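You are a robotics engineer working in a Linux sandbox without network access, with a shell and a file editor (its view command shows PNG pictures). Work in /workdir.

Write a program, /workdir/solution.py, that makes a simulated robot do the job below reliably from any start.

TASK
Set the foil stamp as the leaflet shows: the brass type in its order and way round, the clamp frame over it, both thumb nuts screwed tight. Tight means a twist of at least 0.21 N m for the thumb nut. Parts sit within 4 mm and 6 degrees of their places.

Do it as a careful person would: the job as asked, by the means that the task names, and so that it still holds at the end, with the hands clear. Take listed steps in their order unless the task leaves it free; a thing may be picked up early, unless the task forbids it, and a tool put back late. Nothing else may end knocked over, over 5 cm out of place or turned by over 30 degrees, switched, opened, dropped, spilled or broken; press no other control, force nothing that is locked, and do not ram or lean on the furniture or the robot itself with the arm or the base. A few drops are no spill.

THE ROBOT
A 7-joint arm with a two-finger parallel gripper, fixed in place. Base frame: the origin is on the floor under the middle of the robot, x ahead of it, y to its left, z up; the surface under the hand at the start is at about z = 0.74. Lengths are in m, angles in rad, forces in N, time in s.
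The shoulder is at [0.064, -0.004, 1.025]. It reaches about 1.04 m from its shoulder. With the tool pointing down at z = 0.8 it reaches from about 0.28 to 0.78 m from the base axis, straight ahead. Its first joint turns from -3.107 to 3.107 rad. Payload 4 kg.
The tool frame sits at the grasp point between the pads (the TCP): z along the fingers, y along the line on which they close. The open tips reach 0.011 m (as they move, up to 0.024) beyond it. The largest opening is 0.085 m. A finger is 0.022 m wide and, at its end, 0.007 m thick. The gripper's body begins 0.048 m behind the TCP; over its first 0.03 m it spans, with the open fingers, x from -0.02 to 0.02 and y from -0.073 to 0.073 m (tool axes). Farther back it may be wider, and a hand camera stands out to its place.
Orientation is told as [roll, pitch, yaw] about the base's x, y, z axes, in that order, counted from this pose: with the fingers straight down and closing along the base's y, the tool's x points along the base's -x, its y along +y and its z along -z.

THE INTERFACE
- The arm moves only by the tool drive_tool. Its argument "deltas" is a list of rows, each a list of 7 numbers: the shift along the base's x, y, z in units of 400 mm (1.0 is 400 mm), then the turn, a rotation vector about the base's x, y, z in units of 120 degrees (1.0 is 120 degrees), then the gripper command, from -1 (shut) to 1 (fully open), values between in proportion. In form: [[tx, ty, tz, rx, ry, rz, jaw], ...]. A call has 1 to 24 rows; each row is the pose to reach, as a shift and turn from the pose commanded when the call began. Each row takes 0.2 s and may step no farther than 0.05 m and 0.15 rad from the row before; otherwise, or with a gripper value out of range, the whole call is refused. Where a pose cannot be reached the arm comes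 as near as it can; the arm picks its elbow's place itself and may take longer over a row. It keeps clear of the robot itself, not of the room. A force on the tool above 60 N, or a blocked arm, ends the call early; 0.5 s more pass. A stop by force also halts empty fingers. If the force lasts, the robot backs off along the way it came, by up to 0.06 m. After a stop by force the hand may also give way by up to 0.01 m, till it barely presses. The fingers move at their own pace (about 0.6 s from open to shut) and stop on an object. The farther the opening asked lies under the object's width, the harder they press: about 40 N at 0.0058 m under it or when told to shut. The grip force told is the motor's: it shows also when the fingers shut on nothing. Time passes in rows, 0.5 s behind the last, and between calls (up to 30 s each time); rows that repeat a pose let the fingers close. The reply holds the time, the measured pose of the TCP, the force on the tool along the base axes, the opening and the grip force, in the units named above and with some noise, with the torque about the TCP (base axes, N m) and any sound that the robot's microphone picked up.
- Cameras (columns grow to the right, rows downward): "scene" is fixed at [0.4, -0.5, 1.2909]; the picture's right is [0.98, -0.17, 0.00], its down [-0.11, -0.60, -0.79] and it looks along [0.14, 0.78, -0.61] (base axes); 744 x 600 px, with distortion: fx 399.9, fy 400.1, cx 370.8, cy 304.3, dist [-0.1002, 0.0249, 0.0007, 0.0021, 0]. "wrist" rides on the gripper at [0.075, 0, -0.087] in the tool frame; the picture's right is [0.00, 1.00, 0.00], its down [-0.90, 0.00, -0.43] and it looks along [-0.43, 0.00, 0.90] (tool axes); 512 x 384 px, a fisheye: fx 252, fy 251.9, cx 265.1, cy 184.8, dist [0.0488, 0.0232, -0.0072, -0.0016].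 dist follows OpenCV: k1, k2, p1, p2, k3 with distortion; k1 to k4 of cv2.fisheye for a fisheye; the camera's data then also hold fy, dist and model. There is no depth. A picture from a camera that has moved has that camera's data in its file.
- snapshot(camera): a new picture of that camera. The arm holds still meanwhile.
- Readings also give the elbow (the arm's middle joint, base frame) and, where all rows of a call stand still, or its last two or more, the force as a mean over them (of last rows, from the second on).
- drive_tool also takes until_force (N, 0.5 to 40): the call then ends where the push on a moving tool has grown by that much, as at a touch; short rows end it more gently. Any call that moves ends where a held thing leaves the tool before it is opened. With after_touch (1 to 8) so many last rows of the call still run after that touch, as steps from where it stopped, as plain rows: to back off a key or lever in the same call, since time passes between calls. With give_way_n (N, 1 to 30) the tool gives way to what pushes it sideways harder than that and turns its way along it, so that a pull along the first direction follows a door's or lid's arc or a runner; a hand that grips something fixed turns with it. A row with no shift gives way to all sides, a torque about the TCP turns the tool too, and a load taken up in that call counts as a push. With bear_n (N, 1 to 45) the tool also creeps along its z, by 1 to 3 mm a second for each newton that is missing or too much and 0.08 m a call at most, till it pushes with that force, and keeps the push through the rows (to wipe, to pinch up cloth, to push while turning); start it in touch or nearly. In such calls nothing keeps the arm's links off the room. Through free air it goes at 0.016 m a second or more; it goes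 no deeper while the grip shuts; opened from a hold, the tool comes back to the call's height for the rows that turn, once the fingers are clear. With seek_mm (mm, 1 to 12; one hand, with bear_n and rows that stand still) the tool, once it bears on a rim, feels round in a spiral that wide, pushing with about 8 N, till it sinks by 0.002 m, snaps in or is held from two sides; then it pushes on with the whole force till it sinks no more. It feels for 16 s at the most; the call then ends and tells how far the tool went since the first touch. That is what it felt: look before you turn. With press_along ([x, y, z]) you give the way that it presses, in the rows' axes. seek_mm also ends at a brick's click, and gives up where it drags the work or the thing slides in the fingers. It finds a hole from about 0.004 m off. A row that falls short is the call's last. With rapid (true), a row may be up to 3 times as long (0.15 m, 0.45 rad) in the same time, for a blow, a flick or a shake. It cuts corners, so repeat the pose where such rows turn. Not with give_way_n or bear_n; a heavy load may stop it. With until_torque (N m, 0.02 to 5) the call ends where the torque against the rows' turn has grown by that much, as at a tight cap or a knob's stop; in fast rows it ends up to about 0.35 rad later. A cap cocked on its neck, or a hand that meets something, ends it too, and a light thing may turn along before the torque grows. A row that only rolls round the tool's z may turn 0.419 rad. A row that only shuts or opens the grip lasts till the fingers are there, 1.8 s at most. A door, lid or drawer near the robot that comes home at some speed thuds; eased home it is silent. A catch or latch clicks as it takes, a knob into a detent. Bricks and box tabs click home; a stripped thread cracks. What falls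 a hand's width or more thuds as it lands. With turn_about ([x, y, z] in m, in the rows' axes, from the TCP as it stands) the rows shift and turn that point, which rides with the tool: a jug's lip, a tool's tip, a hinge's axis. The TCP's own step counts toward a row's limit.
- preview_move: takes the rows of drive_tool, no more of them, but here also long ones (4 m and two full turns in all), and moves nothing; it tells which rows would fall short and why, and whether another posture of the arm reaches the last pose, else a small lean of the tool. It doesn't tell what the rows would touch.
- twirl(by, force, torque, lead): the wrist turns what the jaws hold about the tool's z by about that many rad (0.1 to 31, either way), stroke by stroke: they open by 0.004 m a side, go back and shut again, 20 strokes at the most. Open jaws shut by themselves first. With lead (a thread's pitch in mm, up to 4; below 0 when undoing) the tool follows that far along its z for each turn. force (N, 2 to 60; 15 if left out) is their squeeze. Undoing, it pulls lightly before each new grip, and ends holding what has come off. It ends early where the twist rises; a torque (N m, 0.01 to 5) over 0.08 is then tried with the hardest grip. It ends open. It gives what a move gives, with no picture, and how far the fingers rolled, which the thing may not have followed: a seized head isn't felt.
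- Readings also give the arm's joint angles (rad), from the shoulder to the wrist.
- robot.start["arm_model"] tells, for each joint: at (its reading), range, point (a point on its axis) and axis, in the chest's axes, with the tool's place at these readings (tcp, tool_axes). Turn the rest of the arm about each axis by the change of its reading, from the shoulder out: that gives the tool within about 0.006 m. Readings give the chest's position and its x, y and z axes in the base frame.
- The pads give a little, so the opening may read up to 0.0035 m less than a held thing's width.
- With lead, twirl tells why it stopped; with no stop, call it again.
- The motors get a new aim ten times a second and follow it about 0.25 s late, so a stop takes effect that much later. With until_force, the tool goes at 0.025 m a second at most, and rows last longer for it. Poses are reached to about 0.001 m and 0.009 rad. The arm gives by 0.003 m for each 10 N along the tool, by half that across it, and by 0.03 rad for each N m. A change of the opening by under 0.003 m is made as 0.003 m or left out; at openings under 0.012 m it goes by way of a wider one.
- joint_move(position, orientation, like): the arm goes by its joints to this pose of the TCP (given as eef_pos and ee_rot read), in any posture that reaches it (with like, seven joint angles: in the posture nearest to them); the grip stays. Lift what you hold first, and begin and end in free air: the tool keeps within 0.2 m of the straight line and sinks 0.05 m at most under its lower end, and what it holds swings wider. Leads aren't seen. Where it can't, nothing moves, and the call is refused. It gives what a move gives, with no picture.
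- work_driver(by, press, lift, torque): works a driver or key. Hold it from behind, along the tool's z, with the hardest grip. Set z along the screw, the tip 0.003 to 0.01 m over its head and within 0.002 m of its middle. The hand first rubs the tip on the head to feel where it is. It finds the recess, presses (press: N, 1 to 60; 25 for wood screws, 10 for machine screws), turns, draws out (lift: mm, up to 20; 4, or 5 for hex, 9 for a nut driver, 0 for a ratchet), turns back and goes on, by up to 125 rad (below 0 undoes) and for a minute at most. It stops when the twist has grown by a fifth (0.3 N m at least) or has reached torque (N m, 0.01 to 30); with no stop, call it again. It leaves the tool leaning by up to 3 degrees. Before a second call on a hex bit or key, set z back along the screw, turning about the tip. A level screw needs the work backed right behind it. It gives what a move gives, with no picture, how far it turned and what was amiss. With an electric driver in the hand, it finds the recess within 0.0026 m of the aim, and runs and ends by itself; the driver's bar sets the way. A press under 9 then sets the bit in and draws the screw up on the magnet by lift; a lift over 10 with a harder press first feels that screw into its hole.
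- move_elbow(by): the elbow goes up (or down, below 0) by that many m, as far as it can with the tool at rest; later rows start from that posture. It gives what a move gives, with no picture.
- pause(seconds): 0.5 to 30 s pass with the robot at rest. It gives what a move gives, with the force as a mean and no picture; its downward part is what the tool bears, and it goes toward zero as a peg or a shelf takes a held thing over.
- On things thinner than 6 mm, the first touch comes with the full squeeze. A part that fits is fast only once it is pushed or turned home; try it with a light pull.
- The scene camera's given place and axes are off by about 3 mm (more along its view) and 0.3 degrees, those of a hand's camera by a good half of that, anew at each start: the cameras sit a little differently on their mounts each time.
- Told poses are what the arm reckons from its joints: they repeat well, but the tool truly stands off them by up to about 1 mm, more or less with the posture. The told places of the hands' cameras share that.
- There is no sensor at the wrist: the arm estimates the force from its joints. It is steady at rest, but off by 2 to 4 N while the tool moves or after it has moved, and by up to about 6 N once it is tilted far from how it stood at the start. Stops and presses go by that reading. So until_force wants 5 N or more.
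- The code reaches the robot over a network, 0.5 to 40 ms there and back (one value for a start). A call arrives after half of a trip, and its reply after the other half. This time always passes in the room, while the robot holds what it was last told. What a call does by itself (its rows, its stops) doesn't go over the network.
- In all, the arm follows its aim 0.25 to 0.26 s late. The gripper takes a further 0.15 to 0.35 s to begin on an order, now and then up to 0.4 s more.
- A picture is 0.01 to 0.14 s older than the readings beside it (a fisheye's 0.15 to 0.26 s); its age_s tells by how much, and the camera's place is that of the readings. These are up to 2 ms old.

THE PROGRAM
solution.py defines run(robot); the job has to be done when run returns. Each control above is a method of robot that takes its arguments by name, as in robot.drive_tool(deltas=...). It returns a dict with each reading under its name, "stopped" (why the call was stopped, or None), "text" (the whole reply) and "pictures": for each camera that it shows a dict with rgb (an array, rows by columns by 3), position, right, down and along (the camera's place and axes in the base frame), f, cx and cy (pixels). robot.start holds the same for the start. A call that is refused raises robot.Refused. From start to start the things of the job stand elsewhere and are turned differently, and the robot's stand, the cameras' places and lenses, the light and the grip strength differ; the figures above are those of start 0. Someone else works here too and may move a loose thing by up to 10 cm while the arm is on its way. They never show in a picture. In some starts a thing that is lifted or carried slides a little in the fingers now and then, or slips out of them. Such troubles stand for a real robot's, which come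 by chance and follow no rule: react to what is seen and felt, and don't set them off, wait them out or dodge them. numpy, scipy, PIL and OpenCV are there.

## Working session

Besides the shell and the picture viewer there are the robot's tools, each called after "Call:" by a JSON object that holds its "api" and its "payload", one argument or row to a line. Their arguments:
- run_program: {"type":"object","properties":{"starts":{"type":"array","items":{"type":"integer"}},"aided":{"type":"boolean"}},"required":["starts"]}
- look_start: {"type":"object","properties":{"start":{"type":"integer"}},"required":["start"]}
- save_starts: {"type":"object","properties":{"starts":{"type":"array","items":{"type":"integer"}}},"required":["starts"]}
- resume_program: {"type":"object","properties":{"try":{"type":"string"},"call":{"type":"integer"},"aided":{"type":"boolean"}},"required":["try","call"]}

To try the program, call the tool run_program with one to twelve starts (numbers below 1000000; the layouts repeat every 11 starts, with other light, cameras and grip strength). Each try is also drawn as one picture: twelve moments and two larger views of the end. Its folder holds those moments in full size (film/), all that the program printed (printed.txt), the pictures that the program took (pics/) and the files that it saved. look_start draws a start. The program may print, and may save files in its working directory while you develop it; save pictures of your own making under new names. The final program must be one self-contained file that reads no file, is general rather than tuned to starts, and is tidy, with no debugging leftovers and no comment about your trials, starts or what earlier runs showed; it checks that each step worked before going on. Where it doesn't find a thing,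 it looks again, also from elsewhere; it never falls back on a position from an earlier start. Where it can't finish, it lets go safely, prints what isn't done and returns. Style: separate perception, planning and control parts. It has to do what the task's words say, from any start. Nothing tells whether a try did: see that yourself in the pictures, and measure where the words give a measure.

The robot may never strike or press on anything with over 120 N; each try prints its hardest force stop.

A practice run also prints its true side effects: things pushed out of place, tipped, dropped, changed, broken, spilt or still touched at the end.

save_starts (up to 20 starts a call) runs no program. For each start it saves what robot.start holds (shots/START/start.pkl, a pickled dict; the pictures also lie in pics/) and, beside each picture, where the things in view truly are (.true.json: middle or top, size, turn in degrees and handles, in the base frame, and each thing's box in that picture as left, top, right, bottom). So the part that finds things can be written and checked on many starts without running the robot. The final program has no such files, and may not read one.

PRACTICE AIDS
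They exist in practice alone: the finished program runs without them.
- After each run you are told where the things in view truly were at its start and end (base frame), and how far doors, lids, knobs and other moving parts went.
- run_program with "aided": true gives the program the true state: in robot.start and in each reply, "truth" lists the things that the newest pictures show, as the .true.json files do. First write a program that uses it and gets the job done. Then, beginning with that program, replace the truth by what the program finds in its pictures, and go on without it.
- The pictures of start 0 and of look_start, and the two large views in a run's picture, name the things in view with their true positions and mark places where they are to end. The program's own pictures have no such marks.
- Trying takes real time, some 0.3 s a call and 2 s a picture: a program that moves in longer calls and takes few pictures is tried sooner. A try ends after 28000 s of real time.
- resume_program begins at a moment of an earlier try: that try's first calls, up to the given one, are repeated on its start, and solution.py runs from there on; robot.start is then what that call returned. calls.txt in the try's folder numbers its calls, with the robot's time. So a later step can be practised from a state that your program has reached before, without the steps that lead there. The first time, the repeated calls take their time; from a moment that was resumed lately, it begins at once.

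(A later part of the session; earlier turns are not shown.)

```bash
cd /workdir && ls && ls dev src && wc -l src/* && cat src/10_geometry.py src/20_models.py src/30_camera.py
```

```text
dev
pics
py
runs
shots
solution.py
src
start0
dev:
base.py
base2.py
build.sh
chaos.py
chk.py
dump.py
e1.py
e2.py
e3.py
e4.py
e5.py
e6.py
e7.py
e8.py
ed.py
f1.py
f2.py
f3.py
f4.py
f5.py
f6.py
f7.py
f8.py
g1.py
g2.py
hb.py
hb1.py
hb2.py
hb3.py
hx.py
log.py
m1.py
m2.py
meas.py
mv.py
off.py
p1.py
p2.py
p3.py
r1.py
r2.py
r3.py
r4.py
replay.py
sl.py
sol.py
t1.py
t2.py
types4.pkl
vis.py
x4.npy

src:
10_geometry.py
20_models.py
30_camera.py
40_finding.py
50_planning.py
70_control.py
80_job.py
glyphs.txt
  150 src/10_geometry.py
  178 src/20_models.py
  180 src/30_camera.py
  540 src/40_finding.py
  338 src/50_planning.py
  117 src/70_control.py
  315 src/80_job.py
   12 src/glyphs.txt
 1830 total
"""Set the foil stamp: seven brass types in the holder, the clamp frame over them, two thumb nuts tight.

The file has five parts: geometry, models of the things, perception, planning and control. The job itself
comes last. Lengths are in metres, angles in radians.
"""
import itertools
from contextlib import suppress
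from dataclasses import dataclass
from functools import cache, partial

import cv2
import numpy as np
from scipy import fft, ndimage
from scipy.spatial.transform import Rotation

# ======================================================================================================
# Geometry
# ======================================================================================================

X, Y, Z = np.eye(3)
TAU = 2 * np.pi
TOOL_DOWN = np.diag([-1.0, 1.0, -1.0])
HALF_TURN = np.array([0, 0, 0, 0, 0, np.pi])


def best_of(scored):
    """The pair with the highest score among pairs of score and item."""
    return max(scored, key=lambda pair: pair[0], default=(-np.inf, None))


def norm(v):
    return np.linalg.norm(v, axis=-1)


def unit(v):
    return v / (norm(v)[..., None] + 1e-12)


def turn(vector):
    """Rotation matrix of a rotation vector."""
    return cv2.Rodrigues(np.array(vector, float))[0]


def turn_vector(matrix):
    return Rotation.from_matrix(matrix).as_rotvec()


def turn_onto(a, b):
    """Rotation vector of the shortest turn that takes direction a to direction b."""
    axis = np.cross(a, b)
    return unit(axis) * np.arctan2(norm(axis), np.dot(a, b))


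def angle_between(a, b):
    return float(np.arccos(np.clip(np.dot(unit(a), unit(b)), -1, 1)))


def angle_about(axis, a, b):
    """The signed angle from a to b about an axis that is square to both."""
    return float(np.arctan2(np.cross(a, b) @ axis, a @ b))


def heading(angle):
    return np.array([np.cos(angle), np.sin(angle), 0.0])


def wrap(angle):
    return (angle + np.pi) % TAU - np.pi


class Pose:
    """A rigid transform. `a @ b` chains two; calling one maps points."""

    def __init__(self, p=(0, 0, 0), R=np.eye(3)):
        self.p, self.R = np.array(p, float), np.array(R, float)

    def __matmul__(self, other):
        return Pose(self(other.p), self.R @ other.R)

    def __call__(self, points):
        return np.asarray(points, float) @ self.R.T + self.p

    def local(self, points):
        return (np.asarray(points, float) - self.p) @ self.R

    def inverse(self):
        return Pose(-self.p @ self.R, self.R.T)

    def shifted(self, shift):
        return Pose(self.p + shift, self.R)

    def stepped(self, step):
        """Moved by a shift and a rotation vector, both in its own axes."""
        return self @ Pose(step[:3], turn(step[3:]))

    def step_to(self, other):
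        relative = self.inverse() @ other
        return np.r_[relative.p, turn_vector(relative.R)]

    def levelled(self):
        return Pose(self.p, turn(turn_onto(self.R[:, 2], Z)) @ self.R)

    @property
    def tilt(self):
        return angle_between(self.R[:, 2], Z)

    @property
    def yaw(self):
        level = self.levelled().R
        return float(np.arctan2(level[1, 0], level[0, 0]))


def flat_pose(p, yaw):
    return Pose(p, turn(Z * yaw))


def box(half_x, half_y, low, high, x=0.0, y=0.0):
    """An axis-aligned box as its two extreme corners."""
    return np.array([[x - half_x, y - half_y, low], [x + half_x, y + half_y, high]])


def box_edge_points(one_box, spacing):
    """Points along the twelve edges of a box."""
    counts = np.ceil((one_box[1] - one_box[0]) / spacing).astype(int) + 1
    index = np.indices(counts).reshape(3, -1).T
    index = index[((index == 0) | (index == counts - 1)).sum(axis=1) >= 2]
    return one_box[0] + index / (counts - 1) * (one_box[1] - one_box[0])


def box_distance(points, boxes):
    """Distance of each point from the nearest box, below zero inside."""
    nearest = np.full(len(points), np.inf)
    for low, high in boxes:
        out = np.maximum(low - points, points - high)
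        nearest = np.minimum(nearest, norm(np.maximum(out, 0)) + np.minimum(out.max(axis=1), 0))
    return nearest


def hidden(points, eye, boxes, grow=-1e-4):
    """Whether the line from each point to the eye passes through one of the boxes."""
    way = eye - points
    way = 1 / np.where(np.abs(way) < 1e-9, 1e-9, way)
    result = np.zeros(len(points), bool)
    for low, high in boxes:
        a, b = (low - grow - points) * way, (high + grow - points) * way
        enter, leave = np.minimum(a, b).max(axis=1), np.maximum(a, b).min(axis=1)
        result |= (enter < leave) & (leave > 0) & (enter < 1)
    return result


# ======================================================================================================
# Models of the things and of the hand
# ======================================================================================================

TABLE_Z = 0.74
MAT_SIZE = (0.70, 0.30, 0.008)
MAT_Z = TABLE_Z + MAT_SIZE[2]

# A type's own axes: origin under its foot, x along the row, y towards the letter's top, z out of its face.
# The leaflet sets the types from the holder's +x end on, with the red stripe on the holder's -y side.
WORD = ("B", "A", "K", "E", "R", "Y", "heart")
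TYPE_WIDTH = {"B": 0.0195, "A": 0.0256, "K": 0.0224, "E": 0.0180, "R": 0.0207, "Y": 0.0237, "heart": 0.0266}
FLANGE_LENGTH, FLANGE_HEIGHT = 0.033, 0.005
BODY_LENGTH, BODY_HEIGHT, TYPE_HEIGHT = 0.024, 0.0218, 0.024

# The ways a type can rest, by the turns it takes to stand it up: foot; a side, or flange and shoulder; face.
LIES = ([Z * 0], [s * way for way in (Y * np.pi / 2, X * np.radians(104)) for s in (1, -1)], [X * np.pi])

# Outlines of the mirrored letters as x, y pairs in tenths of a millimetre; later rings are counters.
#GLYPHS

HOLDER_SIZE = (0.280, 0.060, 0.013)
POCKET_LENGTH, POCKET_WIDTH, POCKET_FLOOR = 0.160, 0.0344, 0.008
STUD_X, STUD_RADIUS, STUD_TOP = 0.120, 0.004, 0.030
FRAME_SIZE = (0.272, 0.048, 0.0054)
WINDOW_LENGTH, WINDOW_WIDTH, FRAME_HOLE_RADIUS = 0.163, 0.027, 0.0046
NUT_RADIUS, NUT_HOLE_RADIUS, NUT_HEIGHT = 0.0138, 0.0042, 0.0124
REST_X, REST_SIZE = 0.1, (0.010, 0.060, 0.008)
THREAD_PITCH, TIGHT_TWIST = 0.00125, 0.21
# The heights of a nut's underside on the holder: where it meets the thread, and down on the frame.
NUT_START, NUT_SEAT = STUD_TOP - 0.0045, HOLDER_SIZE[2] + FRAME_SIZE[2]

MAX_OPENING, FINGER_HALF_WIDTH = 0.085, 0.011


class Shape:
    """A rigid thing: boxes that fill it, and points on its edges with the edges' directions."""

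    def __init__(self, boxes, edges, marking=()):
        self.boxes = np.array(boxes)
        lines = list(edges) + list(marking)
        self.points = np.vstack([points for points, _ in lines])
        self.tangents = np.vstack([tangents for _, tangents in lines])
        # A marking lies on a face that looks along z, with its brighter side to the left of its edges.
        self.is_marking = np.arange(len(self.points)) >= sum(len(points) for points, _ in edges)
        self.hull = np.vstack([box_edge_points(one, 0.006) for one in self.boxes])
        self.size = np.ptp(self.hull, axis=0)
        self.centre = self.hull.min(axis=0) + self.size / 2


@dataclass(eq=False)
class Thing:
    """A thing on the table. `looks` counts the close looks it has had, `sure` whether its pose fits the pictures."""
    name: str
    shape: Shape
    pose: Pose
    sure: bool = False
    looks: int = 0

    @property
    def centre(self):
        return self.pose(self.shape.centre)

    def covers(self, points, margin):
        """Whether each point lies over the outline of this level thing, widened by a margin."""
        return (np.abs(self.pose.local(points)[..., :2]) < self.shape.size[:2] / 2 + margin).all(axis=-1)


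def line(a, b, spacing, inset=0.0015):
    a, b = np.array(a, float), np.array(b, float)
    length = norm(b - a)
    count = max(1, round((length - 2 * inset) / spacing))
    along = length / 2 + (np.arange(count) - (count - 1) / 2) * spacing
    return a + along[:, None] * unit(b - a), np.tile(unit(b - a), (count, 1))


def rectangle(length, width, z, spacing):
    corners = [(length / 2 * i, width / 2 * j, z) for i, j in ((1, 1), (-1, 1), (-1, -1), (1, -1))]
    return [line(corners[i - 1], corners[i], spacing if i % 2 else min(spacing, width / 9)) for i in range(4)]


def hollow(edges):
    """Edges turned round, so that the solid lies to their left also where they bound a hole."""
    return [(points, -tangents) for points, tangents in edges]


def circle(x, z, radius, count):
    ways = np.array([heading(TAU * i / count) for i in range(count)])
    return ways * radius + (x, 0, z), np.cross(Z, ways)


def rim_boxes(size, length, width, low):
    """Four boxes round a rectangular opening."""
    side, end = (size[1] - width) / 4, (size[0] - length) / 4
    return ([box(size[0] / 2, side, low, size[2], y=s * (width / 2 + side)) for s in (-1, 1)]
            + [box(end, size[1] / 2, low, size[2], x=s * (length / 2 + end)) for s in (-1, 1)])


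def glyph_rings(letter):
    return [np.array(ring.split(), float).reshape(-1, 2) * 1e-4 for ring in GLYPHS[letter]]


def glyph_covers(letter, points):
    """How much of each point of the type's face the letter covers, from 0 to 1, with a soft edge."""
    depth = [[cv2.pointPolygonTest((ring * 1e3).astype(np.float32), (1e3 * x, 1e3 * y), True) for x, y in points]
             for ring in glyph_rings(letter)]
    depth = np.min([depth[0]] + [np.negative(counter) for counter in depth[1:]], axis=0)
    return np.clip(0.5 + depth / 1.4, 0, 1)


def type_shape(width, letter=None):
    w, flange, body = np.array([width, FLANGE_LENGTH, BODY_LENGTH]) / 2 - 0.00015
    edges = rectangle(2 * w, 2 * body, BODY_HEIGHT, 0.002) + rectangle(2 * w, 2 * flange, 0, 0.002)
    for s in (-1, 1):
        edges.append(line((-w, s * flange, FLANGE_HEIGHT), (w, s * flange, FLANGE_HEIGHT), 0.003))
        for x in (-w, w):
            edges += [line((x, s * body, FLANGE_HEIGHT), (x, s * body, BODY_HEIGHT), 0.002),
                      line((x, s * body, FLANGE_HEIGHT), (x, s * flange, FLANGE_HEIGHT), 0.0015, 0.0008),
                      line((x, s * flange, 0), (x, s * flange, FLANGE_HEIGHT), 0.0015, 0.0008)]
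    marking = [line((*ring[i - 1], TYPE_HEIGHT), (*ring[i], TYPE_HEIGHT), 0.0012, 0.0005)
               for ring in (glyph_rings(letter) if letter else []) for i in range(len(ring))]
    return Shape([box(w, flange, 0, FLANGE_HEIGHT), box(w, body, 0, BODY_HEIGHT)], edges, marking)


def nut_shape():
    slabs = [box(NUT_RADIUS * np.cos(a), NUT_RADIUS * np.sin(a), 0, NUT_HEIGHT) for a in np.radians([15, 35, 55, 75])]
    rims = [circle(0, z, NUT_RADIUS, 36) for z in (0, NUT_HEIGHT)]
    return Shape(slabs, rims, hollow([circle(0, NUT_HEIGHT, NUT_HOLE_RADIUS, 24)]))


TYPES = {letter: type_shape(width, letter) for letter, width in TYPE_WIDTH.items()}
BLANKS = {letter: type_shape(width) for letter, width in TYPE_WIDTH.items()}
NUT = nut_shape()
MAT = Shape([box(MAT_SIZE[0] / 2, MAT_SIZE[1] / 2, -MAT_SIZE[2], 0)], rectangle(*MAT_SIZE[:2], 0, 0.012))
REST = Shape([box(REST_SIZE[0] / 2, REST_SIZE[1] / 2, -REST_SIZE[2], 0)], rectangle(*REST_SIZE[:2], 0, 0.005))
HOLDER = Shape(
    [box(HOLDER_SIZE[0] / 2, HOLDER_SIZE[1] / 2, 0, POCKET_FLOOR)]
    + rim_boxes(HOLDER_SIZE, POCKET_LENGTH, POCKET_WIDTH, 0)
    + [box(STUD_RADIUS, STUD_RADIUS, 0, STUD_TOP, x=s * STUD_X) for s in (-1, 1)],
    rectangle(*HOLDER_SIZE, 0.005) + rectangle(POCKET_LENGTH, POCKET_WIDTH, HOLDER_SIZE[2], 0.005))
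FRAME = Shape(
    rim_boxes(FRAME_SIZE, WINDOW_LENGTH, WINDOW_WIDTH, 0),
    [edge for z in (0, FRAME_SIZE[2])
     for edge in rectangle(*FRAME_SIZE[:2], z, 0.005) + hollow(rectangle(WINDOW_LENGTH, WINDOW_WIDTH, z, 0.005))]
    + [circle(s * STUD_X, FRAME_SIZE[2], FRAME_HOLE_RADIUS, 14) for s in (-1, 1)])


def tip_reach(opening):
    """How far the finger tips stand beyond the TCP."""
    return float(np.interp(opening, [0, 0.024, 0.036, 0.048, 0.060, 0.085],
                           [0.0235, 0.0232, 0.0223, 0.0209, 0.0183, 0.0118]))


def finger_boxes(opening):
    """Fingers, links and palm in the tool frame."""
    tip, pad = tip_reach(opening), opening / 2
    boxes = [box(0.02, 0.073, -0.100, -0.048)]
    for s in (-1, 1):
        boxes += [box(FINGER_HALF_WIDTH, 0.0037, tip - 0.038, tip, y=s * (pad + 0.0037)),
                  box(FINGER_HALF_WIDTH, 0.0065, tip - 0.038, tip - 0.017, y=s * (pad + 0.0065)),
                  box(0.0195, 0.017, -0.048, tip - 0.037, y=s * (pad + 0.014))]
    return boxes


def hand_boxes(opening):
    """The whole hand with its wrist, its camera and the other fittings."""
    return finger_boxes(opening) + [box(0.040, 0.040, -0.30, -0.095), box(0.020, 0.016, -0.115, -0.080, x=0.080),
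                                    box(0.013, 0.022, -0.120, -0.080, x=-0.043),
                                    box(0.024, 0.047, -0.165, -0.133, x=0.060)]


def type_place(letter):
    """A type's place on the holder: pushed up towards the pocket's +x end, the last one midway in the room left."""
    before = sum(TYPE_WIDTH[other] for other in WORD[:WORD.index(letter)])
    x = -before / 2 if letter == WORD[-1] else POCKET_LENGTH / 2 - before - TYPE_WIDTH[letter] / 2
    return Pose((x, 0, POCKET_FLOOR))


# ======================================================================================================
# Perception
# ======================================================================================================

class HandCamera:
    """Where the hand's camera sits: as the robot tells it, and the correction found by calibration."""

    def __init__(self):
        self.correction = Pose()
        self.mounts = []

    def picture(self, data, tool, opening):
        u, _, vt = np.linalg.svd(np.array([data["right"], data["down"], data["along"]], float).T)
        told = Pose(data["position"], u @ vt)
        self.mounts.append(tool.inverse() @ told)
        first = self.mounts[0]
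        mount = first.stepped(np.median([first.step_to(other) for other in self.mounts], axis=0))
        return Picture(data, told, told @ mount.inverse(), opening, self)

    @property
    def mount(self):
        return self.mounts[0] @ self.correction


class Picture:
    """One fisheye picture, with the places of camera and tool at which it was taken."""

    def __init__(self, data, told, tool, opening, camera):
        self.told, self.tool, self.opening, self.camera = told, tool, opening, camera
        self.focal = np.array([data["f"], data.get("fy", data["f"])])
        self.centre = np.array([data["cx"], data["cy"]])
        self.dist = np.array(data["dist"], float)
        self.rgb = np.asarray(data["rgb"], np.float32)
        self.grey = self.rgb @ np.float32([0.45, 0.45, 0.1])
        # Logarithms of the colours, balanced so that the brightest quarter of the picture is grey.
        self.logs = np.log(cv2.GaussianBlur(self.rgb, (0, 0), 0.9) + 6)
        bright = np.median(self.logs[self.grey >= np.percentile(self.grey, 75)], axis=0)
        self.logs -= bright - bright.mean()

    @property
    def pose(self):
        return self.told @ self.camera.correction

    @property
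    def eye(self):
        return self.pose.p

    def project(self, points):
        local = self.pose.local(points)
        radius = norm(local[..., :2]) + 1e-12
        angle = np.arctan2(radius, local[..., 2])
        bent = angle * np.polyval(np.r_[self.dist[3::-1], 1], np.minimum(angle, 1.5) ** 2)
        return local[..., :2] * (bent / radius)[..., None] * self.focal + self.centre

    def sees(self, points, grow=0.002):
        """Whether each point is in the picture and not behind the fingers."""
        pixels = self.project(points)
        size = np.array(self.rgb.shape[1::-1])
        seen = ((pixels > 3) & (pixels < size - 4)).all(axis=1) & (norm(pixels - self.centre) < 0.535 * size[0])
        seen[seen] = ~hidden(self.tool.local(points[seen]), self.tool.local(self.eye),
                             finger_boxes(self.opening), grow)
        return seen

    def sample(self, image, points):
        """Values of an image of this picture at a two-dimensional array of points."""
        return cv2.remap(image, self.project(points).astype(np.float32), None, cv2.INTER_LINEAR)


def plane_grid(pose, half_x, half_y, spacing):
    """Points on the x-y plane of a pose; columns run along its x, rows along its y."""
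    xs, ys = (np.arange(-round(half / spacing), round(half / spacing) + 1) * spacing for half in (half_x, half_y))
    return pose(np.stack([*np.meshgrid(xs, ys), np.zeros((len(ys), len(xs)))], axis=-1))


# ---- Fitting a shape's edges to pictures -------------------------------------------------------------

@dataclass
class EdgeMatch:
    """Edge points found in a picture: pixels moved per metre of shift, and pixels to the seen edge."""
    points: np.ndarray
    slopes: np.ndarray
    offsets: np.ndarray
    weights: np.ndarray
    expected: int


def match_edges(picture, shape, pose, reach, cover=()):
    """Look across each visible edge, up to `reach` pixels, for the step in colour."""
    eye = pose.local(picture.eye)
    facing = unit(eye - shape.points)[:, 2] > 0.2
    points = pose(shape.points)
    visible = np.where(shape.is_marking, facing, ~hidden(shape.points, eye, shape.boxes)) & picture.sees(points, 0.0007)
    for other in cover:
        visible &= ~hidden(other.pose.local(points), other.pose.local(picture.eye), other.shape.boxes, 0.001)
    points, marking = points[visible], shape.is_marking[visible]
    if not len(points):
        return EdgeMatch(points, points, np.zeros(0), np.zeros(0), 0)
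    pixels = picture.project(points)
    motion = np.stack([(picture.project(points + 1e-5 * axis) - pixels) / 1e-5 for axis in (X, Y, Z)], axis=2)
    along = unit(np.einsum("nij,nj->ni", motion, shape.tangents[visible] @ pose.R.T))
    across = np.c_[along[:, 1], -along[:, 0]]

    steps = np.arange(-reach - 2, reach + 2.01, 0.25)
    lines = pixels[:, None] + steps[None, :, None] * across[:, None]
    profile = np.mean([cv2.remap(picture.rgb, (lines + side * along[:, None]).astype(np.float32), None, cv2.INTER_CUBIC)
                       for side in (-0.8, 0, 0.8)], axis=0)
    change = 4 * ndimage.gaussian_filter1d(profile, 2.5, axis=1, order=1)
    strength = np.where(marking[:, None], change.sum(axis=2) / np.sqrt(3), norm(change))
    inner = strength[:, 1:-1]
    peaks = (inner >= strength[:, :-2]) & (inner > strength[:, 2:]) & (np.abs(steps[1:-1]) <= reach)
    merit = peaks * np.sqrt(np.maximum(inner, 0)) * np.exp(-0.5 * (steps[1:-1] / (0.8 * reach)) ** 2)
    rows, best = np.arange(len(points)), merit.argmax(axis=1) + 1
    before, peak, after = (strength[rows, best + i] for i in (-1, 0, 1))
    offsets = steps[best] + 0.125 * (before - after) / np.minimum(before - 2 * peak + after, -1e-6)
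    found = (merit.max(axis=1) > 0) & (peak > 2.5)
    weights = np.clip(peak / 9, 0, 1) * np.where(marking, 2.0, 1.0)
    return EdgeMatch(points[found], np.einsum("ni,nij->nj", across, motion)[found], offsets[found], weights[found],
                     len(points))


def pose_jacobian(match, pose):
    slopes = match.slopes @ pose.R
    return np.c_[slopes, np.cross(pose.local(match.points), slopes)]


def robust_step(jacobian, offsets, weights, scale, stiffness, pull):
    """The step that best explains the offsets, outliers aside, against springs that draw it towards `pull`."""
    step = np.zeros(jacobian.shape[1])
    for width in (4 * scale, 2 * scale, scale, scale, scale):
        weighted = jacobian.T * (weights / (1 + ((offsets - jacobian @ step) / width) ** 2))
        step = np.linalg.solve(weighted @ jacobian + np.diag(stiffness), weighted @ offsets + stiffness * pull)
    return step


FREE = (0.01, 0.01, 0.01, 0.5, 0.5, 0.5)
LEVEL = (0.01, 0.01, 0.01, 1e-5, 1e-5, 0.5)
ON_PLANE = (0.01, 0.01, 1e-6, 1e-5, 1e-5, 0.5)
ALONG_ROW = (0.01, 0.01, 0.003, 0.002, 0.05, 0.5)


def refine(shape, pose, pictures, reaches=(4, 3, 2, 1.5), slack=FREE, cover=(), axes=Pose()):
    """Fit a pose to the pictures. `slack` is how freely it moves along and about `axes`, which ride with it."""
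    start = riding = pose @ axes
    for reach in reaches:
        matches = [match_edges(picture, shape, riding @ axes.inverse(), reach, cover) for picture in pictures]
        riding = riding.stepped(robust_step(
            np.vstack([pose_jacobian(match, riding) for match in matches]),
            np.concatenate([match.offsets for match in matches]),
            np.concatenate([match.weights for match in matches]),
            max(0.4, reach / 5), 1 / np.square(slack), riding.step_to(start)))
    return riding @ axes.inverse()


def edge_support(shape, pose, pictures, cover=(), blur=0.9):
    """The share of the visible edge points that lie on an edge in the pictures, give or take `blur` pixels."""
    matches = [match_edges(picture, shape, pose, 2.2 * blur, cover) for picture in pictures]
    on_edge = sum((np.minimum(m.weights, 1) * np.exp(-0.5 * (m.offsets / blur) ** 2)).sum() for m in matches)
    return on_edge / max(sum(match.expected for match in matches), 30)


def refine_around(shape, pose, pictures, shifts, slack, cover=()):
    """The best supported of the fits that begin at these shifts along the shape's x and y, with its support."""
    fits = [refine(shape, pose @ Pose((x, y, 0)), pictures, (6, 4, 3, 1.5), slack, cover)
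            for x, y in itertools.product(shifts, repeat=2)]
    return best_of((edge_support(shape, fit, pictures, cover), fit) for fit in fits)


def calibrate(camera, thing, pictures, cover):
    """Fit the camera's correction together with the place of a level thing of known height."""
    slack = np.r_[[0.003] * 3, [0.002] * 3, ON_PLANE]
    for reach in (12, 8, 5, 3, 2, 2):
        matches = [match_edges(picture, thing.shape, thing.pose, reach, cover) for picture in pictures]
        jacobian = np.vstack([np.c_[-pose_jacobian(match, picture.pose), pose_jacobian(match, thing.pose)]
                              for match, picture in zip(matches, pictures)])
        step = robust_step(jacobian, np.concatenate([match.offsets for match in matches]),
                           0.1 * np.concatenate([match.weights for match in matches]), max(0.5, reach / 5),
                           1 / slack ** 2, np.r_[camera.correction.step_to(Pose()), np.zeros(6)])
        camera.correction, thing.pose = camera.correction.stepped(step[:6]), thing.pose.stepped(step[6:]).levelled()
```

```bash
cd /workdir && cat src/40_finding.py
```

```text
# ---- Finding things in a top view of the table -------------------------------------------------------

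WORK_AREA = ((0.24, -0.68), (0.92, 0.68))


class TopView:
    """The pictures laid onto a level plane over the table, each point taken mostly from the steepest view."""

    def __init__(self, pictures, z, spacing=0.002):
        eyes = np.array([picture.eye for picture in pictures])
        reach = 1.6 * (eyes[:, 2].max() - z)
        low, high = np.clip([eyes[:, :2].min(axis=0) - reach, eyes[:, :2].max(axis=0) + reach], *WORK_AREA)
        self.points, self.spacing = plane_grid(Pose((*(low + high) / 2, z)), *(high - low) / 2, spacing), spacing
        total, weights = np.zeros(self.points.shape), np.zeros(self.points.shape[:2])
        self.steepness = np.zeros_like(weights)
        for picture in pictures:
            steep = unit(picture.eye - self.points)[..., 2]
            seen = steep > 0.5
            seen[seen] = picture.sees(self.points[seen], 0.005)
            weight = steep[seen] ** 40
            total[seen] += picture.sample(picture.logs, self.points)[seen] * weight[:, None]
            weights[seen] += weight
            self.steepness = np.maximum(self.steepness, seen * steep)
        self.seen = weights > 0
        nearest = ndimage.distance_transform_edt(~self.seen, return_distances=False, return_indices=True)
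        self.logs = (total / np.maximum(weights, 1e-30)[..., None])[tuple(nearest)]

    def at(self, image, points):
        index = np.round((np.asarray(points) - self.points[0, 0])[..., 1::-1] / self.spacing).astype(int)
        return image[tuple(np.clip(index, 0, np.array(image.shape[:2]) - 1).T)]

    def peaks(self, image, least, apart):
        """The local maxima of an image as points, the highest first."""
        found = (image == ndimage.maximum_filter(image, 7)) & (image > least)
        result = []
        for point in self.points[found][np.argsort(-image[found])]:
            if all(norm(point - other) > apart for other in result):
                result.append(point)
        return result


def outline_matches(view, shape, z, count, dark=False):
    """Level poses at which the shape's outline meets edges that run its way, with the shape darker if `dark`."""
    gradient = sum(way * ndimage.gaussian_filter(view.logs, (0.7, 0.7, 0), order)
                   for way, order in ((1, (0, 1, 0)), (1j, (1, 0, 0))))
    edges, power = (gradient[..., 2], 1) if dark else ((gradient ** 2).sum(axis=2), 2)
    edges = edges / (np.abs(edges) + 0.06 ** power) * ndimage.binary_erosion(view.seen, iterations=2)
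    size = [fft.next_fast_len(side + 20) for side in edges.shape]
    spectrum = fft.fft2(ndimage.gaussian_filter(edges, 0.8).astype(np.complex64), size)
    best, best_yaw = np.zeros(edges.shape), np.zeros(edges.shape)
    for yaw in np.arange(0, np.pi, 2 * view.spacing / np.abs(shape.points).max()):
        pose, template = flat_pose((0, 0, 0), yaw), np.zeros(size, np.complex64)
        index = np.round(pose(shape.points)[:, 1::-1] / view.spacing).astype(int)
        template[tuple(index.T)] = (pose(shape.tangents) @ (-1j, 1, 0)) ** power
        score = fft.ifft2(spectrum * fft.fft2(template).conj()).real[:len(best), :best.shape[1]]
        best_yaw[score > best], best = yaw, np.maximum(best, score)
    return [flat_pose((*p[:2], z), view.at(best_yaw, p)) for p in view.peaks(best, 0, 0.008)[:count]]


def colour_at(pictures, points):
    """Logarithms of the colour at points, from each picture that sees them."""
    return np.vstack([np.zeros((0, 3))] + [one.sample(one.logs, points[None])[0, one.sees(points)] for one in pictures])


def find_mat(pictures):
    poses = [refine(MAT, pose, pictures, (10, 6, 3), ON_PLANE)
             for pose in outline_matches(TopView(pictures, MAT_Z, 0.005), MAT, MAT_Z, 3)]
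    support, pose = best_of((edge_support(MAT, pose, pictures, blur=3), pose) for pose in poses)
    if support < 0.4:
        return None
    return Thing("mat", MAT, pose if pose.R[:, 1] @ pose.p > 0 else pose.stepped(HALF_TURN), True)


def stripe_redness(pose, pictures):
    """How much redder the middle of the holder's -y side is than its top."""
    stripe, top = (colour_at(pictures, pose(line((-0.04, y, z), (0.04, y, z), 0.004)[0])) @ (1, -1, 0)
                   for y, z in ((-HOLDER_SIZE[1] / 2 - 0.0005, 0.006), (-0.022, HOLDER_SIZE[2])))
    return np.percentile(stripe, 85) - np.median(top) if len(stripe) and len(top) else 0.0


def find_holder(pictures):
    found = []
    for pose in outline_matches(TopView(pictures, MAT_Z + HOLDER_SIZE[2], 0.003), HOLDER, MAT_Z, 8):
        pose = refine(HOLDER, pose, pictures, (5, 3, 2), ON_PLANE)
        redness, pose = best_of((stripe_redness(one, pictures), one) for one in (pose, pose.stepped(HALF_TURN)))
        found.append((edge_support(HOLDER, pose, pictures, blur=1.5) * (redness > 0.12), pose))
    support, pose = best_of(found)
    return Thing("holder", HOLDER, pose, True) if support > 0.3 else None


def frame_contrast(pose, pictures):
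    """How surely the frame is darker than what lies beside it and in its window, from -1 to 1, at its weakest part."""
    ends, bars = np.arange(0.090, 0.132, 0.006), np.arange(0, 0.078, 0.006)
    pairs = [[((x, 0.019), (x, 0.038)) for x in ends], [((x, 0.019), (x, 0.038)) for x in bars],
             [((0.131, y), (0.149, y)) for y in (0.008, 0.013, 0.018)]]
    scores = []
    for part, signs in itertools.product(pairs, itertools.product((1, -1), repeat=2)):
        on, beside = (pose(np.c_[points * signs, [FRAME_SIZE[2]] * len(points)]) for points in np.swapaxes(part, 0, 1))
        steps = [np.diff(one.sample(one.logs[..., 2], np.array([on, beside])), axis=0)[0, one.sees(on) & one.sees(beside)]
                 for one in pictures]
        if sum(map(len, steps)):
            scores.append(np.clip(np.concatenate(steps) / 0.25, -1, 1).mean())
    return float(np.mean(sorted(scores)[:4])) if scores else 0.0


def find_frame(pictures):
    """The frame on its rests or the mat, else on the holder or on top of the types. Its shadow blurs the first match."""
    for z in MAT_Z + np.array([0.006, 0.018, 0.032]):
        for rough in outline_matches(TopView(pictures, z + FRAME_SIZE[2], 0.003), FRAME, z, 1, dark=True):
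            support, pose = refine_around(FRAME, rough, pictures, np.linspace(-0.01, 0.01, 5), LEVEL)
            tipped = refine(FRAME, pose, pictures, (5, 3, 2, 1.5))
            if tipped.tilt > 0.03 and edge_support(FRAME, tipped, pictures) > support + 0.05:
                support, pose = edge_support(FRAME, tipped, pictures), tipped
            if frame_contrast(pose, pictures) > 0.3:
                return Thing("frame", FRAME, pose, support > 0.55)
    return None


# ---- The small parts ---------------------------------------------------------------------------------

def is_brass(logs):
    return logs[..., 1] - logs[..., 2] > 0.17


def brass_spots(view):
    """The middles of patches of brass that are about as large as a type."""
    brass = is_brass(view.logs) & view.seen
    labels, _ = ndimage.label(brass)
    brass &= (np.bincount(labels.ravel()) * view.spacing ** 2 < 0.005)[labels]
    brass = ndimage.binary_closing(brass, iterations=round(0.008 / view.spacing))
    return view.peaks(ndimage.gaussian_filter(brass * 1.0, 0.008 / view.spacing), 0.5, 0.022)


def hole_contrast(logs, spacing):
    """How much darker each spot of a top view is than an even, grey ring round it."""
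    grey = ndimage.gaussian_filter(logs.mean(axis=2), 0.0012 / spacing)
    ring = np.array([np.roll(grey, np.round(heading(TAU * i / 10)[:2] * 0.008 / spacing).astype(int), (0, 1))
                     for i in range(10)])
    colourless = ndimage.uniform_filter(is_brass(logs) * 1.0, round(0.014 / spacing)) < 0.3
    return (ring.min(axis=0) - grey - 0.5 * np.ptp(ring, axis=0)) * colourless


def nut_spots(pictures):
    """Where dark holes show in the pictures, each with its contrast, the clearest first."""
    holes = []
    for picture in pictures:
        view = TopView([picture], MAT_Z + NUT_HEIGHT - 0.004)
        contrast = hole_contrast(view.logs, view.spacing) * (view.steepness > 0.68)
        holes += [(view.at(contrast, spot), spot) for spot in view.peaks(contrast, 0.1, 0.022)]
    return sorted(holes, key=lambda hole: -hole[0])


def best_views(pictures, point, count=3):
    """The pictures that show the surroundings of a point best."""
    ring = point + np.array([heading(TAU * i / 8) * 0.013 for i in range(8)])
    clear = [picture for picture in pictures if picture.sees(ring, 0).all() and unit(picture.eye - point)[2] > 0.55]
    return sorted(clear, key=lambda picture: norm(picture.eye - point) / unit(picture.eye - point)[2])[:count]


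@cache
def letter_template(letter):
    face = plane_grid(Pose(), TYPE_WIDTH[letter] / 2 - 0.001, BODY_LENGTH / 2, 0.001)
    return glyph_covers(letter, face.reshape(-1, 3)[:, :2]).reshape(face.shape[:2]).astype(np.float32)


def read_letter(pictures, spot, letters):
    """Guesses at the letter that faces upward near a spot, the best first: score, letter and the type's pose."""
    guesses = dict.fromkeys(letters, (-1.0, None, None))
    for lift, yaw in itertools.product((0, 0.004, 0.008, 0.016, 0.022), np.radians(np.arange(0, 360, 10))):
        grid = plane_grid(flat_pose((*spot[:2], TABLE_Z + lift + TYPE_HEIGHT), yaw), 0.027, 0.027, 0.001)
        images = [picture.sample(picture.grey, grid) for picture in pictures]
        for letter in letters:
            template = letter_template(letter)
            score = sum(cv2.matchTemplate(image, template, cv2.TM_CCOEFF_NORMED) for image in images) / len(images)
            _, peak, _, (column, row) = cv2.minMaxLoc(score)
            if peak > guesses[letter][0]:
                face = grid[row + len(template) // 2, column + template.shape[1] // 2]
                guesses[letter] = peak, letter, flat_pose(face - Z * TYPE_HEIGHT, yaw)
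    return sorted(guesses.values(), key=lambda guess: -guess[0])


def letter_match(letter, pose, pictures, if_hidden=0.0):
    """The correlation between a letter and what the pictures show on the face of a type at this pose."""
    template = letter_template(letter)
    grid = plane_grid(pose @ Pose(Z * TYPE_HEIGHT), template.shape[1] // 2 * 0.001, len(template) // 2 * 0.001, 0.001)
    scores = []
    for picture in pictures:
        seen = picture.sees(grid.reshape(-1, 3), 0)
        if seen.mean() > 0.6 and unit(pose.local(picture.eye) - Z * TYPE_HEIGHT)[2] > 0.5:
            scores.append(np.corrcoef(picture.sample(picture.grey, grid).ravel()[seen], template.ravel()[seen])[0, 1])
    return float(np.mean(scores)) if scores else if_hidden


def resting(shape, rotation, spot, z):
    """The pose in which a shape with this rotation lies on a level surface with its middle over a spot."""
    return Pose(np.r_[spot[:2] - (rotation @ shape.centre)[:2], z - (shape.hull @ rotation[2]).min()], rotation)


def silhouette_overlap(shape, pose, picture, brass):
    """Intersection over union of a shape's silhouette and a mask of the picture."""
    drawn = np.zeros(brass.shape, np.uint8)
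    for one in shape.boxes:
        corners = picture.project(pose(list(itertools.product(*one.T))))
        cv2.fillConvexPoly(drawn, cv2.convexHull(np.round(8 * corners).astype(np.int32)), 1, shift=3)
    return np.count_nonzero(drawn & brass) / max(np.count_nonzero(drawn | brass), 1)


@dataclass
class Ground:
    """The height of the surface at a spot, and whether nothing is near that a part could lean on."""
    z: float
    even: bool


def leaning(pose, height, angles):
    """The pose itself, and tipped to all sides about the point at this height on its axis."""
    leans = [Z * 0] + [heading(TAU * i / 8) * angle for angle in angles for i in range(8)]
    return [pose @ Pose(Z * height, turn(lean)) @ Pose(-Z * height) for lean in leans]


def stood_level(shape, pose, pictures, ground):
    """The pose made exact if the thing stands flat on the table or the mat."""
    z = ground.z if ground.even else min((TABLE_Z, MAT_Z), key=lambda level: abs(level - pose.p[2]))
    if not ground.even and (pose.tilt > (0.2 if shape is NUT else 0.13) or abs(pose.p[2] - z) > 0.004):
        return pose
    return refine(shape, flat_pose((*pose.p[:2], z), pose.yaw), pictures, (3, 2, 1.5), ON_PLANE)


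def fit_blank(pictures, spot, letters, ground):
    """Fit a type whose letter does not show, by its silhouette."""
    masks = []
    for picture in pictures:
        labels, _ = ndimage.label(is_brass(picture.logs))
        columns, rows = picture.project(plane_grid(Pose(spot), 0.006, 0.006, 0.002)).astype(int).reshape(-1, 2).T
        near = labels[rows.clip(0, len(labels) - 1), columns.clip(0, labels.shape[1] - 1)]
        masks.append((labels == max(np.bincount(near, near > 0).argmax(), 1)).astype(np.uint8))

    around = plane_grid(Pose((*spot[:2], ground.z + BODY_HEIGHT / 2)), 0.03, 0.03, 0.001)
    spot = np.average(around, (0, 1), sum(picture.sample(mask, around) for picture, mask in zip(pictures, masks)) + 1e-9)

    def overlap(shape, pose):
        return np.mean([silhouette_overlap(shape, pose, *pair) for pair in zip(pictures, masks)])

    middling = BLANKS[sorted(letters, key=TYPE_WIDTH.get)[len(letters) // 2]]
    rests = [turn(Z * TAU * i / 30) @ turn(lie) for i in range(30) for lies in LIES for lie in lies[::2]]
    rests.sort(key=lambda rest: -overlap(middling, resting(middling, rest, spot, ground.z)))

    def fit(shape, start):
        pose = refine(shape, start, pictures, (6, 4, 3, 2, 2))
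        return overlap(shape, pose) * edge_support(shape, pose, pictures), (shape, pose)

    _, (_, rough) = best_of(fit(middling, resting(middling, rest, spot, ground.z)) for rest in rests[:12])
    quality, (shape, pose) = best_of(fit(BLANKS[letter], rough) for letter in letters)
    return Thing("brass", shape, pose, quality > 0.45 and pose.tilt > 0.5)


def fit_type(pictures, spot, letters, ground):
    """Fit a type near a spot: by its letter if that faces upward, else by its silhouette."""
    fits = []
    for _, letter, guess in read_letter(pictures, spot, letters)[:2]:
        for start in leaning(guess, TYPE_HEIGHT, [] if ground.even else [0.3]):
            pose = refine(TYPES[letter], start, pictures, (4, 3, 2, 2))
            quality = letter_match(letter, pose, pictures) + edge_support(TYPES[letter], pose, pictures)
            fits.append((quality, (letter, pose)))
    _, (letter, pose) = best_of(fits)
    if letter_match(letter, pose, pictures) < 0.78:
        return fit_blank(pictures, spot, letters, ground)
    return Thing(letter, TYPES[letter], stood_level(TYPES[letter], pose, pictures, ground), True)


def fit_nut(pictures, spot, ground):
    """Fit a nut, level or leaning, round the dark hole near a spot."""
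    def holes():
        for z in TABLE_Z + NUT_HEIGHT + np.arange(0, 0.036, 0.004):
            grid = plane_grid(Pose((*spot[:2], z)), 0.022, 0.022, 0.001)
            contrast = sum(hole_contrast(picture.sample(picture.logs, grid), 0.001) for picture in pictures)[8:-8, 8:-8]
            yield contrast.max(), grid[8:-8, 8:-8].reshape(-1, 3)[contrast.argmax()]

    _, hole = best_of(holes())
    poses = [refine(NUT, start, pictures, (4, 3, 2, 2), FREE if start.tilt else LEVEL)
             for start in leaning(Pose(hole - Z * NUT_HEIGHT), NUT_HEIGHT, [] if ground.even else [0.35, 0.7])]
    quality, pose = best_of((edge_support(NUT, pose, pictures) - 0.05 * (pose.tilt > 0.01), pose) for pose in poses)
    return Thing("nut", NUT, stood_level(NUT, pose, pictures, ground), quality > 0.48)


class HeldPart:
    """A part between the pads, and the tool's pose in its axes.

    One picture hardly tells how far away a part is. So the first one only tells where across the pads it was
    gripped, and later ones how far it has slid down them, unless any other movement explains a picture far better.
    """

    def __init__(self, thing, hold, width):
        self.thing, self.hold, self.width = thing, hold, width
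        self.seen = False

    def fit(self, picture, slack, across=0.0, down=0.0, swing=0.0):
        """Support and pose of a fit. Its slack and the movement that it starts from are in the pads' axes."""
        shape, pads = self.thing.shape, self.hold @ Pose(Z * 0.018)
        start = picture.tool @ Pose((across, 0, 0.018 + down), turn(Y * swing)) @ pads.inverse()
        pose = refine(shape, start, [picture], (5, 3, 2, 1.5), slack, axes=pads)
        return edge_support(shape, pose, [picture]), pose

    def update(self, picture):
        """Follow the part in a picture. Returns it as it is now, or None if it does not show."""
        swing = 0.05 if self.thing.shape is FRAME else 1e-5
        if self.seen:
            support, pose = best_of(self.fit(picture, (1e-6, 0.003, 0.005, 1e-5, swing, 0.01), down=down)
                                    for down in (0, 0.003, 0.006))
        else:
            support, pose = self.fit(picture, (0.003, 0.003, 1e-6, 1e-5, 1e-5, 0.01))
        if support < 0.6:
            starts = itertools.product((-0.006, -0.003, 0, 0.003, 0.006), (0, 0.005), (-0.3, -0.1, 0.1, 0.3))
            fits = [self.fit(picture, (0.002, 0.0003, 0.002, 0.004, 0.05, 0.004), *start) for start in starts]
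            support, pose = max(fits + [(support, pose)], key=lambda fit: fit[0] + 0.15 * (fit[1] is pose))
        if support < 0.35:
            return None
        self.hold, self.seen = pose.inverse() @ picture.tool, True
        return Thing(self.thing.name, self.thing.shape, pose)


# ---- What is known of the table ----------------------------------------------------------------------

class Scene:
    """The mat and the holder, the parts that lie about, and the parts fitted, by their poses on the holder."""

    def __init__(self):
        self.mat, self.holder = Thing("mat", MAT, Pose()), Thing("holder", HOLDER, Pose())
        self.loose, self.fitted, self.frame_rests = [], [], []
        self.frame_home = None

    @property
    def fitted_things(self):
        return [Thing(part.name, part.shape, self.holder.pose @ part.pose) for part in self.fitted]

    @property
    def things(self):
        return [self.mat, self.holder] + self.frame_rests + self.frames + self.small_parts + self.fitted_things

    @property
    def unset_letters(self):
        return [letter for letter in WORD if not self.has(letter)]

    def has(self, name):
        return any(part.name == name for part in self.fitted)

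    def nut_on(self, stud):
        return next((part for part in self.fitted if part.name == "nut" and part.pose.p[0] * stud > 0), None)

    def beyond_mat(self, point):
        """How far a point lies outside the mat's outline, below zero on the mat."""
        return (np.abs(self.mat.pose.local(point)[..., :2]) - np.array(MAT_SIZE[:2]) / 2).max(axis=-1)

    def ground(self, point):
        beyond = self.beyond_mat(point)
        near = any(thing.covers(point, 0.026) for thing in [self.holder] + self.frame_rests + self.frames)
        return Ground(MAT_Z if beyond < 0 else TABLE_Z, not near and not -0.006 < beyond < 0.028)

    @property
    def frames(self):
        return [thing for thing in self.loose if thing.name == "frame"]

    @property
    def small_parts(self):
        """The loose types and nuts, without the spots in which repeated looks showed none."""
        return [thing for thing in self.loose if thing.name != "frame" and (thing.sure or thing.looks < 3)]

    def likeliest(self, name):
        """The loose part that is most likely the one with this name."""
        known = [thing for thing in self.loose if thing.name == name and (thing.sure or thing.looks < 3)]
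        if known or name not in WORD:
            return min(known, key=lambda thing: (not thing.sure, thing.looks), default=None)
        unread = [thing for thing in self.small_parts if thing.name == "brass" or thing.name in WORD and not thing.sure]
        return min(unread, key=lambda thing: (thing.name != "brass", not thing.sure, thing.looks), default=None)

    def in_the_way(self):
        """A loose part that lies on the holder."""
        lying = [thing for thing in self.frames if self.holder.covers(thing.pose(FRAME.hull), 0).any()]
        lying += [thing for thing in self.small_parts[::-1] if self.holder.covers(thing.centre, 0.002)]
        return next(iter(lying), None)

    def neighbours(self, thing):
        """The other small parts that the hand might meet at a thing, the nearest first."""
        def distance(other):
            return norm((thing.pose(thing.shape.hull) - other.centre)[:, :2]).min()

        return sorted((other for other in self.small_parts if other is not thing and distance(other) < 0.06), key=distance)

    # ---- Reading pictures ----------------------------------------------------------------------------

    def find_fixtures(self, pictures):
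        mat, holder = find_mat(pictures), find_holder(pictures)
        if mat is None or holder is None:
            return False
        self.mat.pose, self.holder.pose = mat.pose, holder.pose
        return True

    def calibrate(self, camera, pictures):
        calibrate(camera, self.holder, pictures, self.fitted_things)
        return self.track_holder(pictures)

    def find_frame(self, pictures):
        self.loose = [thing for thing in self.loose if thing.name != "frame"]
        frame = None if self.has("frame") else find_frame(pictures)
        if frame is None:
            return
        self.loose.append(frame)
        if self.frame_home is None and frame.sure:
            self.frame_home = frame.pose
            self.frame_rests = [Thing("rest", REST, frame.pose @ Pose(X * x)) for x in (-REST_X, REST_X)]

    def is_taken(self, spot, radius, skip=None):
        """Whether a type or nut other than the one to skip is known near a spot."""
        return any(thing is not skip and thing.name != "frame" and norm((thing.centre - spot)[:2]) < radius
                   for thing in self.loose + self.fitted_things)

    def could_be_new(self, kind, spot):
        """Whether a spot lies in the work area and is not explained by something already known."""
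        if self.beyond_mat(spot) > 0.24 or self.mat.pose.local(spot)[1] > MAT_SIZE[1] / 2 + 0.02:
            return False
        holed = [thing for thing in self.things if thing.name in ("frame", "holder") and kind == "nut"]
        if any(norm(np.abs(thing.pose.local(spot)[:2]) - (STUD_X, 0)) < 0.012 for thing in holed):
            return False
        return not self.is_taken(spot, 0.021) and (kind == "nut" or bool(self.unset_letters))

    def update(self, pictures):
        """Forget the small parts that the pictures show to be gone, and note those that are new."""
        view = TopView(pictures, MAT_Z + TYPE_HEIGHT / 2)
        spots = [("brass", spot) for spot in brass_spots(view)]
        spots += [("nut", spot) for contrast, spot in nut_spots(pictures)
                  if contrast > 0.45 or not self.holder.covers(spot, 0.015)]
        in_sight = ndimage.minimum_filter(view.steepness, 15, mode="constant") > 0.78
        self.loose = [thing for thing in self.loose if thing.name == "frame" or not view.at(in_sight, thing.centre)
                      or any((kind == "nut") == (thing.name == "nut") and norm((spot - thing.centre)[:2]) < 0.016
                             for kind, spot in spots)]
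        for kind, spot in spots:
            views = best_views(pictures, spot, 1)
            if views and self.could_be_new(kind, spot):
                self.loose.append(self.first_guess(kind, spot, views))

    def first_guess(self, kind, spot, pictures):
        standing = Pose((*spot[:2], self.ground(spot).z))
        if kind == "nut":
            return Thing("nut", NUT, standing)
        score, letter, pose = read_letter(pictures, spot, self.unset_letters)[0]
        if score < 0.65:
            return Thing("brass", BLANKS["heart"], standing)
        return Thing(letter, TYPES[letter], Pose(standing.p + (pose.p - spot) * (0.5, 0.5, 0), pose.R))

    def inspect(self, target, pictures):
        """Fit a loose part, and the small parts round it, to close pictures of it."""
        if target.name == "frame":
            self.find_frame(pictures)
            for frame in self.frames:
                frame.looks = target.looks + 1
            return
        self.update(pictures)
        near = [thing for thing in self.small_parts if norm((thing.centre - target.centre)[:2]) < 0.065]
        target.looks += 1
        for thing in near:
            views = best_views(pictures, thing.centre, 4)
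            if len(views) < 2:
                continue
            if thing.name == "nut":
                fit = fit_nut(views, thing.centre, self.ground(thing.centre))
            else:
                fit = fit_type(views, thing.centre, self.unset_letters or WORD, self.ground(thing.centre))
            thing.name, thing.sure = fit.name, fit.sure
            if fit.sure:
                thing.shape, thing.pose = fit.shape, fit.pose
                if self.is_taken(fit.centre, 0.012, thing):
                    self.loose.remove(thing)

    def confirm(self, thing, picture):
        """Check and refine the pose of a loose part from just above it. Less is asked once it has been seen there twice."""
        slack = ON_PLANE if thing.pose.tilt < 0.01 else (0.0005, 0.0005, 0.0005, 0.01, 0.01, 0.01)
        pose, strict = refine(thing.shape, thing.pose, [picture], (4, 3, 2, 1.5), slack), thing.looks < 2
        thing.sure = edge_support(thing.shape, pose, [picture]) > (0.55 if strict else 0.4)
        if thing.sure and strict and thing.name in WORD:
            thing.sure = letter_match(thing.name, pose, [picture], if_hidden=1.0) > 0.5
        if thing.sure and strict and thing.name == "frame":
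            thing.sure = frame_contrast(pose, [picture]) > 0.3
        if thing.sure:
            thing.pose = pose
        return thing.sure

    def track_holder(self, pictures, held=()):
        """Follow small movements of the holder. Tells whether it is still there."""
        cover = list(held) + self.frames + self.small_parts + self.fitted_things
        pose = refine(HOLDER, self.holder.pose, pictures, (5, 3, 2, 1.5), ON_PLANE, cover)
        support, step = edge_support(HOLDER, pose, pictures, cover), self.holder.pose.step_to(pose)
        if held:
            # A held part hides most of the few edges that tell the holder's place along the row.
            step[0] = np.clip(step[0], -0.0004, 0.0004)
        elif support < 0.75:
            support, pose = refine_around(HOLDER, pose, pictures, (-0.005, 0, 0.005), ON_PLANE, cover)
            step = self.holder.pose.step_to(pose)
        self.holder.sure = support > 0.6
        if self.holder.sure:
            self.holder.pose = self.holder.pose.stepped(step)
        return self.holder.sure

    def add_fitted(self, thing, place):
        self.loose.remove(thing)
        self.fitted.append(Thing(thing.name, thing.shape, place))

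    def take_back(self, parts):
        """Count parts as loose again."""
        self.fitted = [part for part in self.fitted if part not in parts]
        self.loose += [Thing(part.name, part.shape, self.holder.pose @ part.pose) for part in parts]

    def measure_fitted(self, part, pictures):
        """Whether a type or the frame sits in its place."""
        others = self.fitted_things
        expected = others.pop(self.fitted.index(part)).pose
        pose = refine(part.shape, expected, pictures, (4, 3, 2, 1.5), ALONG_ROW if len(pictures) > 1 else ON_PLANE, others)
        if part.name == "frame":
            seen = edge_support(FRAME, pose, pictures, others) > 0.6
        else:
            seen, expected = letter_match(part.name, pose, pictures) > 0.7, self.holder.pose @ type_place(part.name)
        step = expected.step_to(pose)
        if not seen or norm(step[:3]) > (0.0032 if part.name == WORD[-1] else 0.0025) or norm(step[3:]) > 0.08:
            return False
        part.pose = flat_pose((*self.holder.pose.local(pose.p)[:2], part.pose.p[2]), part.pose.yaw)
        return True

    def measure_nut(self, stud, pictures):
        """Whether the nut on a stud is down on the frame. If it is not on the stud at all, it counts as loose."""
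        nut = self.nut_on(stud)
        poses = [refine(NUT, self.holder.pose @ Pose((stud, 0, z)), pictures, (4, 3, 2, 1.5), LEVEL)
                 for z in np.arange(NUT_SEAT, STUD_TOP, 0.003)]
        support, pose = best_of((edge_support(NUT, pose, pictures), pose) for pose in poses)
        x, y, z = self.holder.pose.local(pose.p)
        if support < 0.35 or np.hypot(x - stud, y) > 0.003 or z > NUT_START + 0.002:
            self.take_back([nut])
            return False
        nut.pose = Pose((stud, 0, max(z, NUT_SEAT)))
        return z < NUT_SEAT + 0.0015
```

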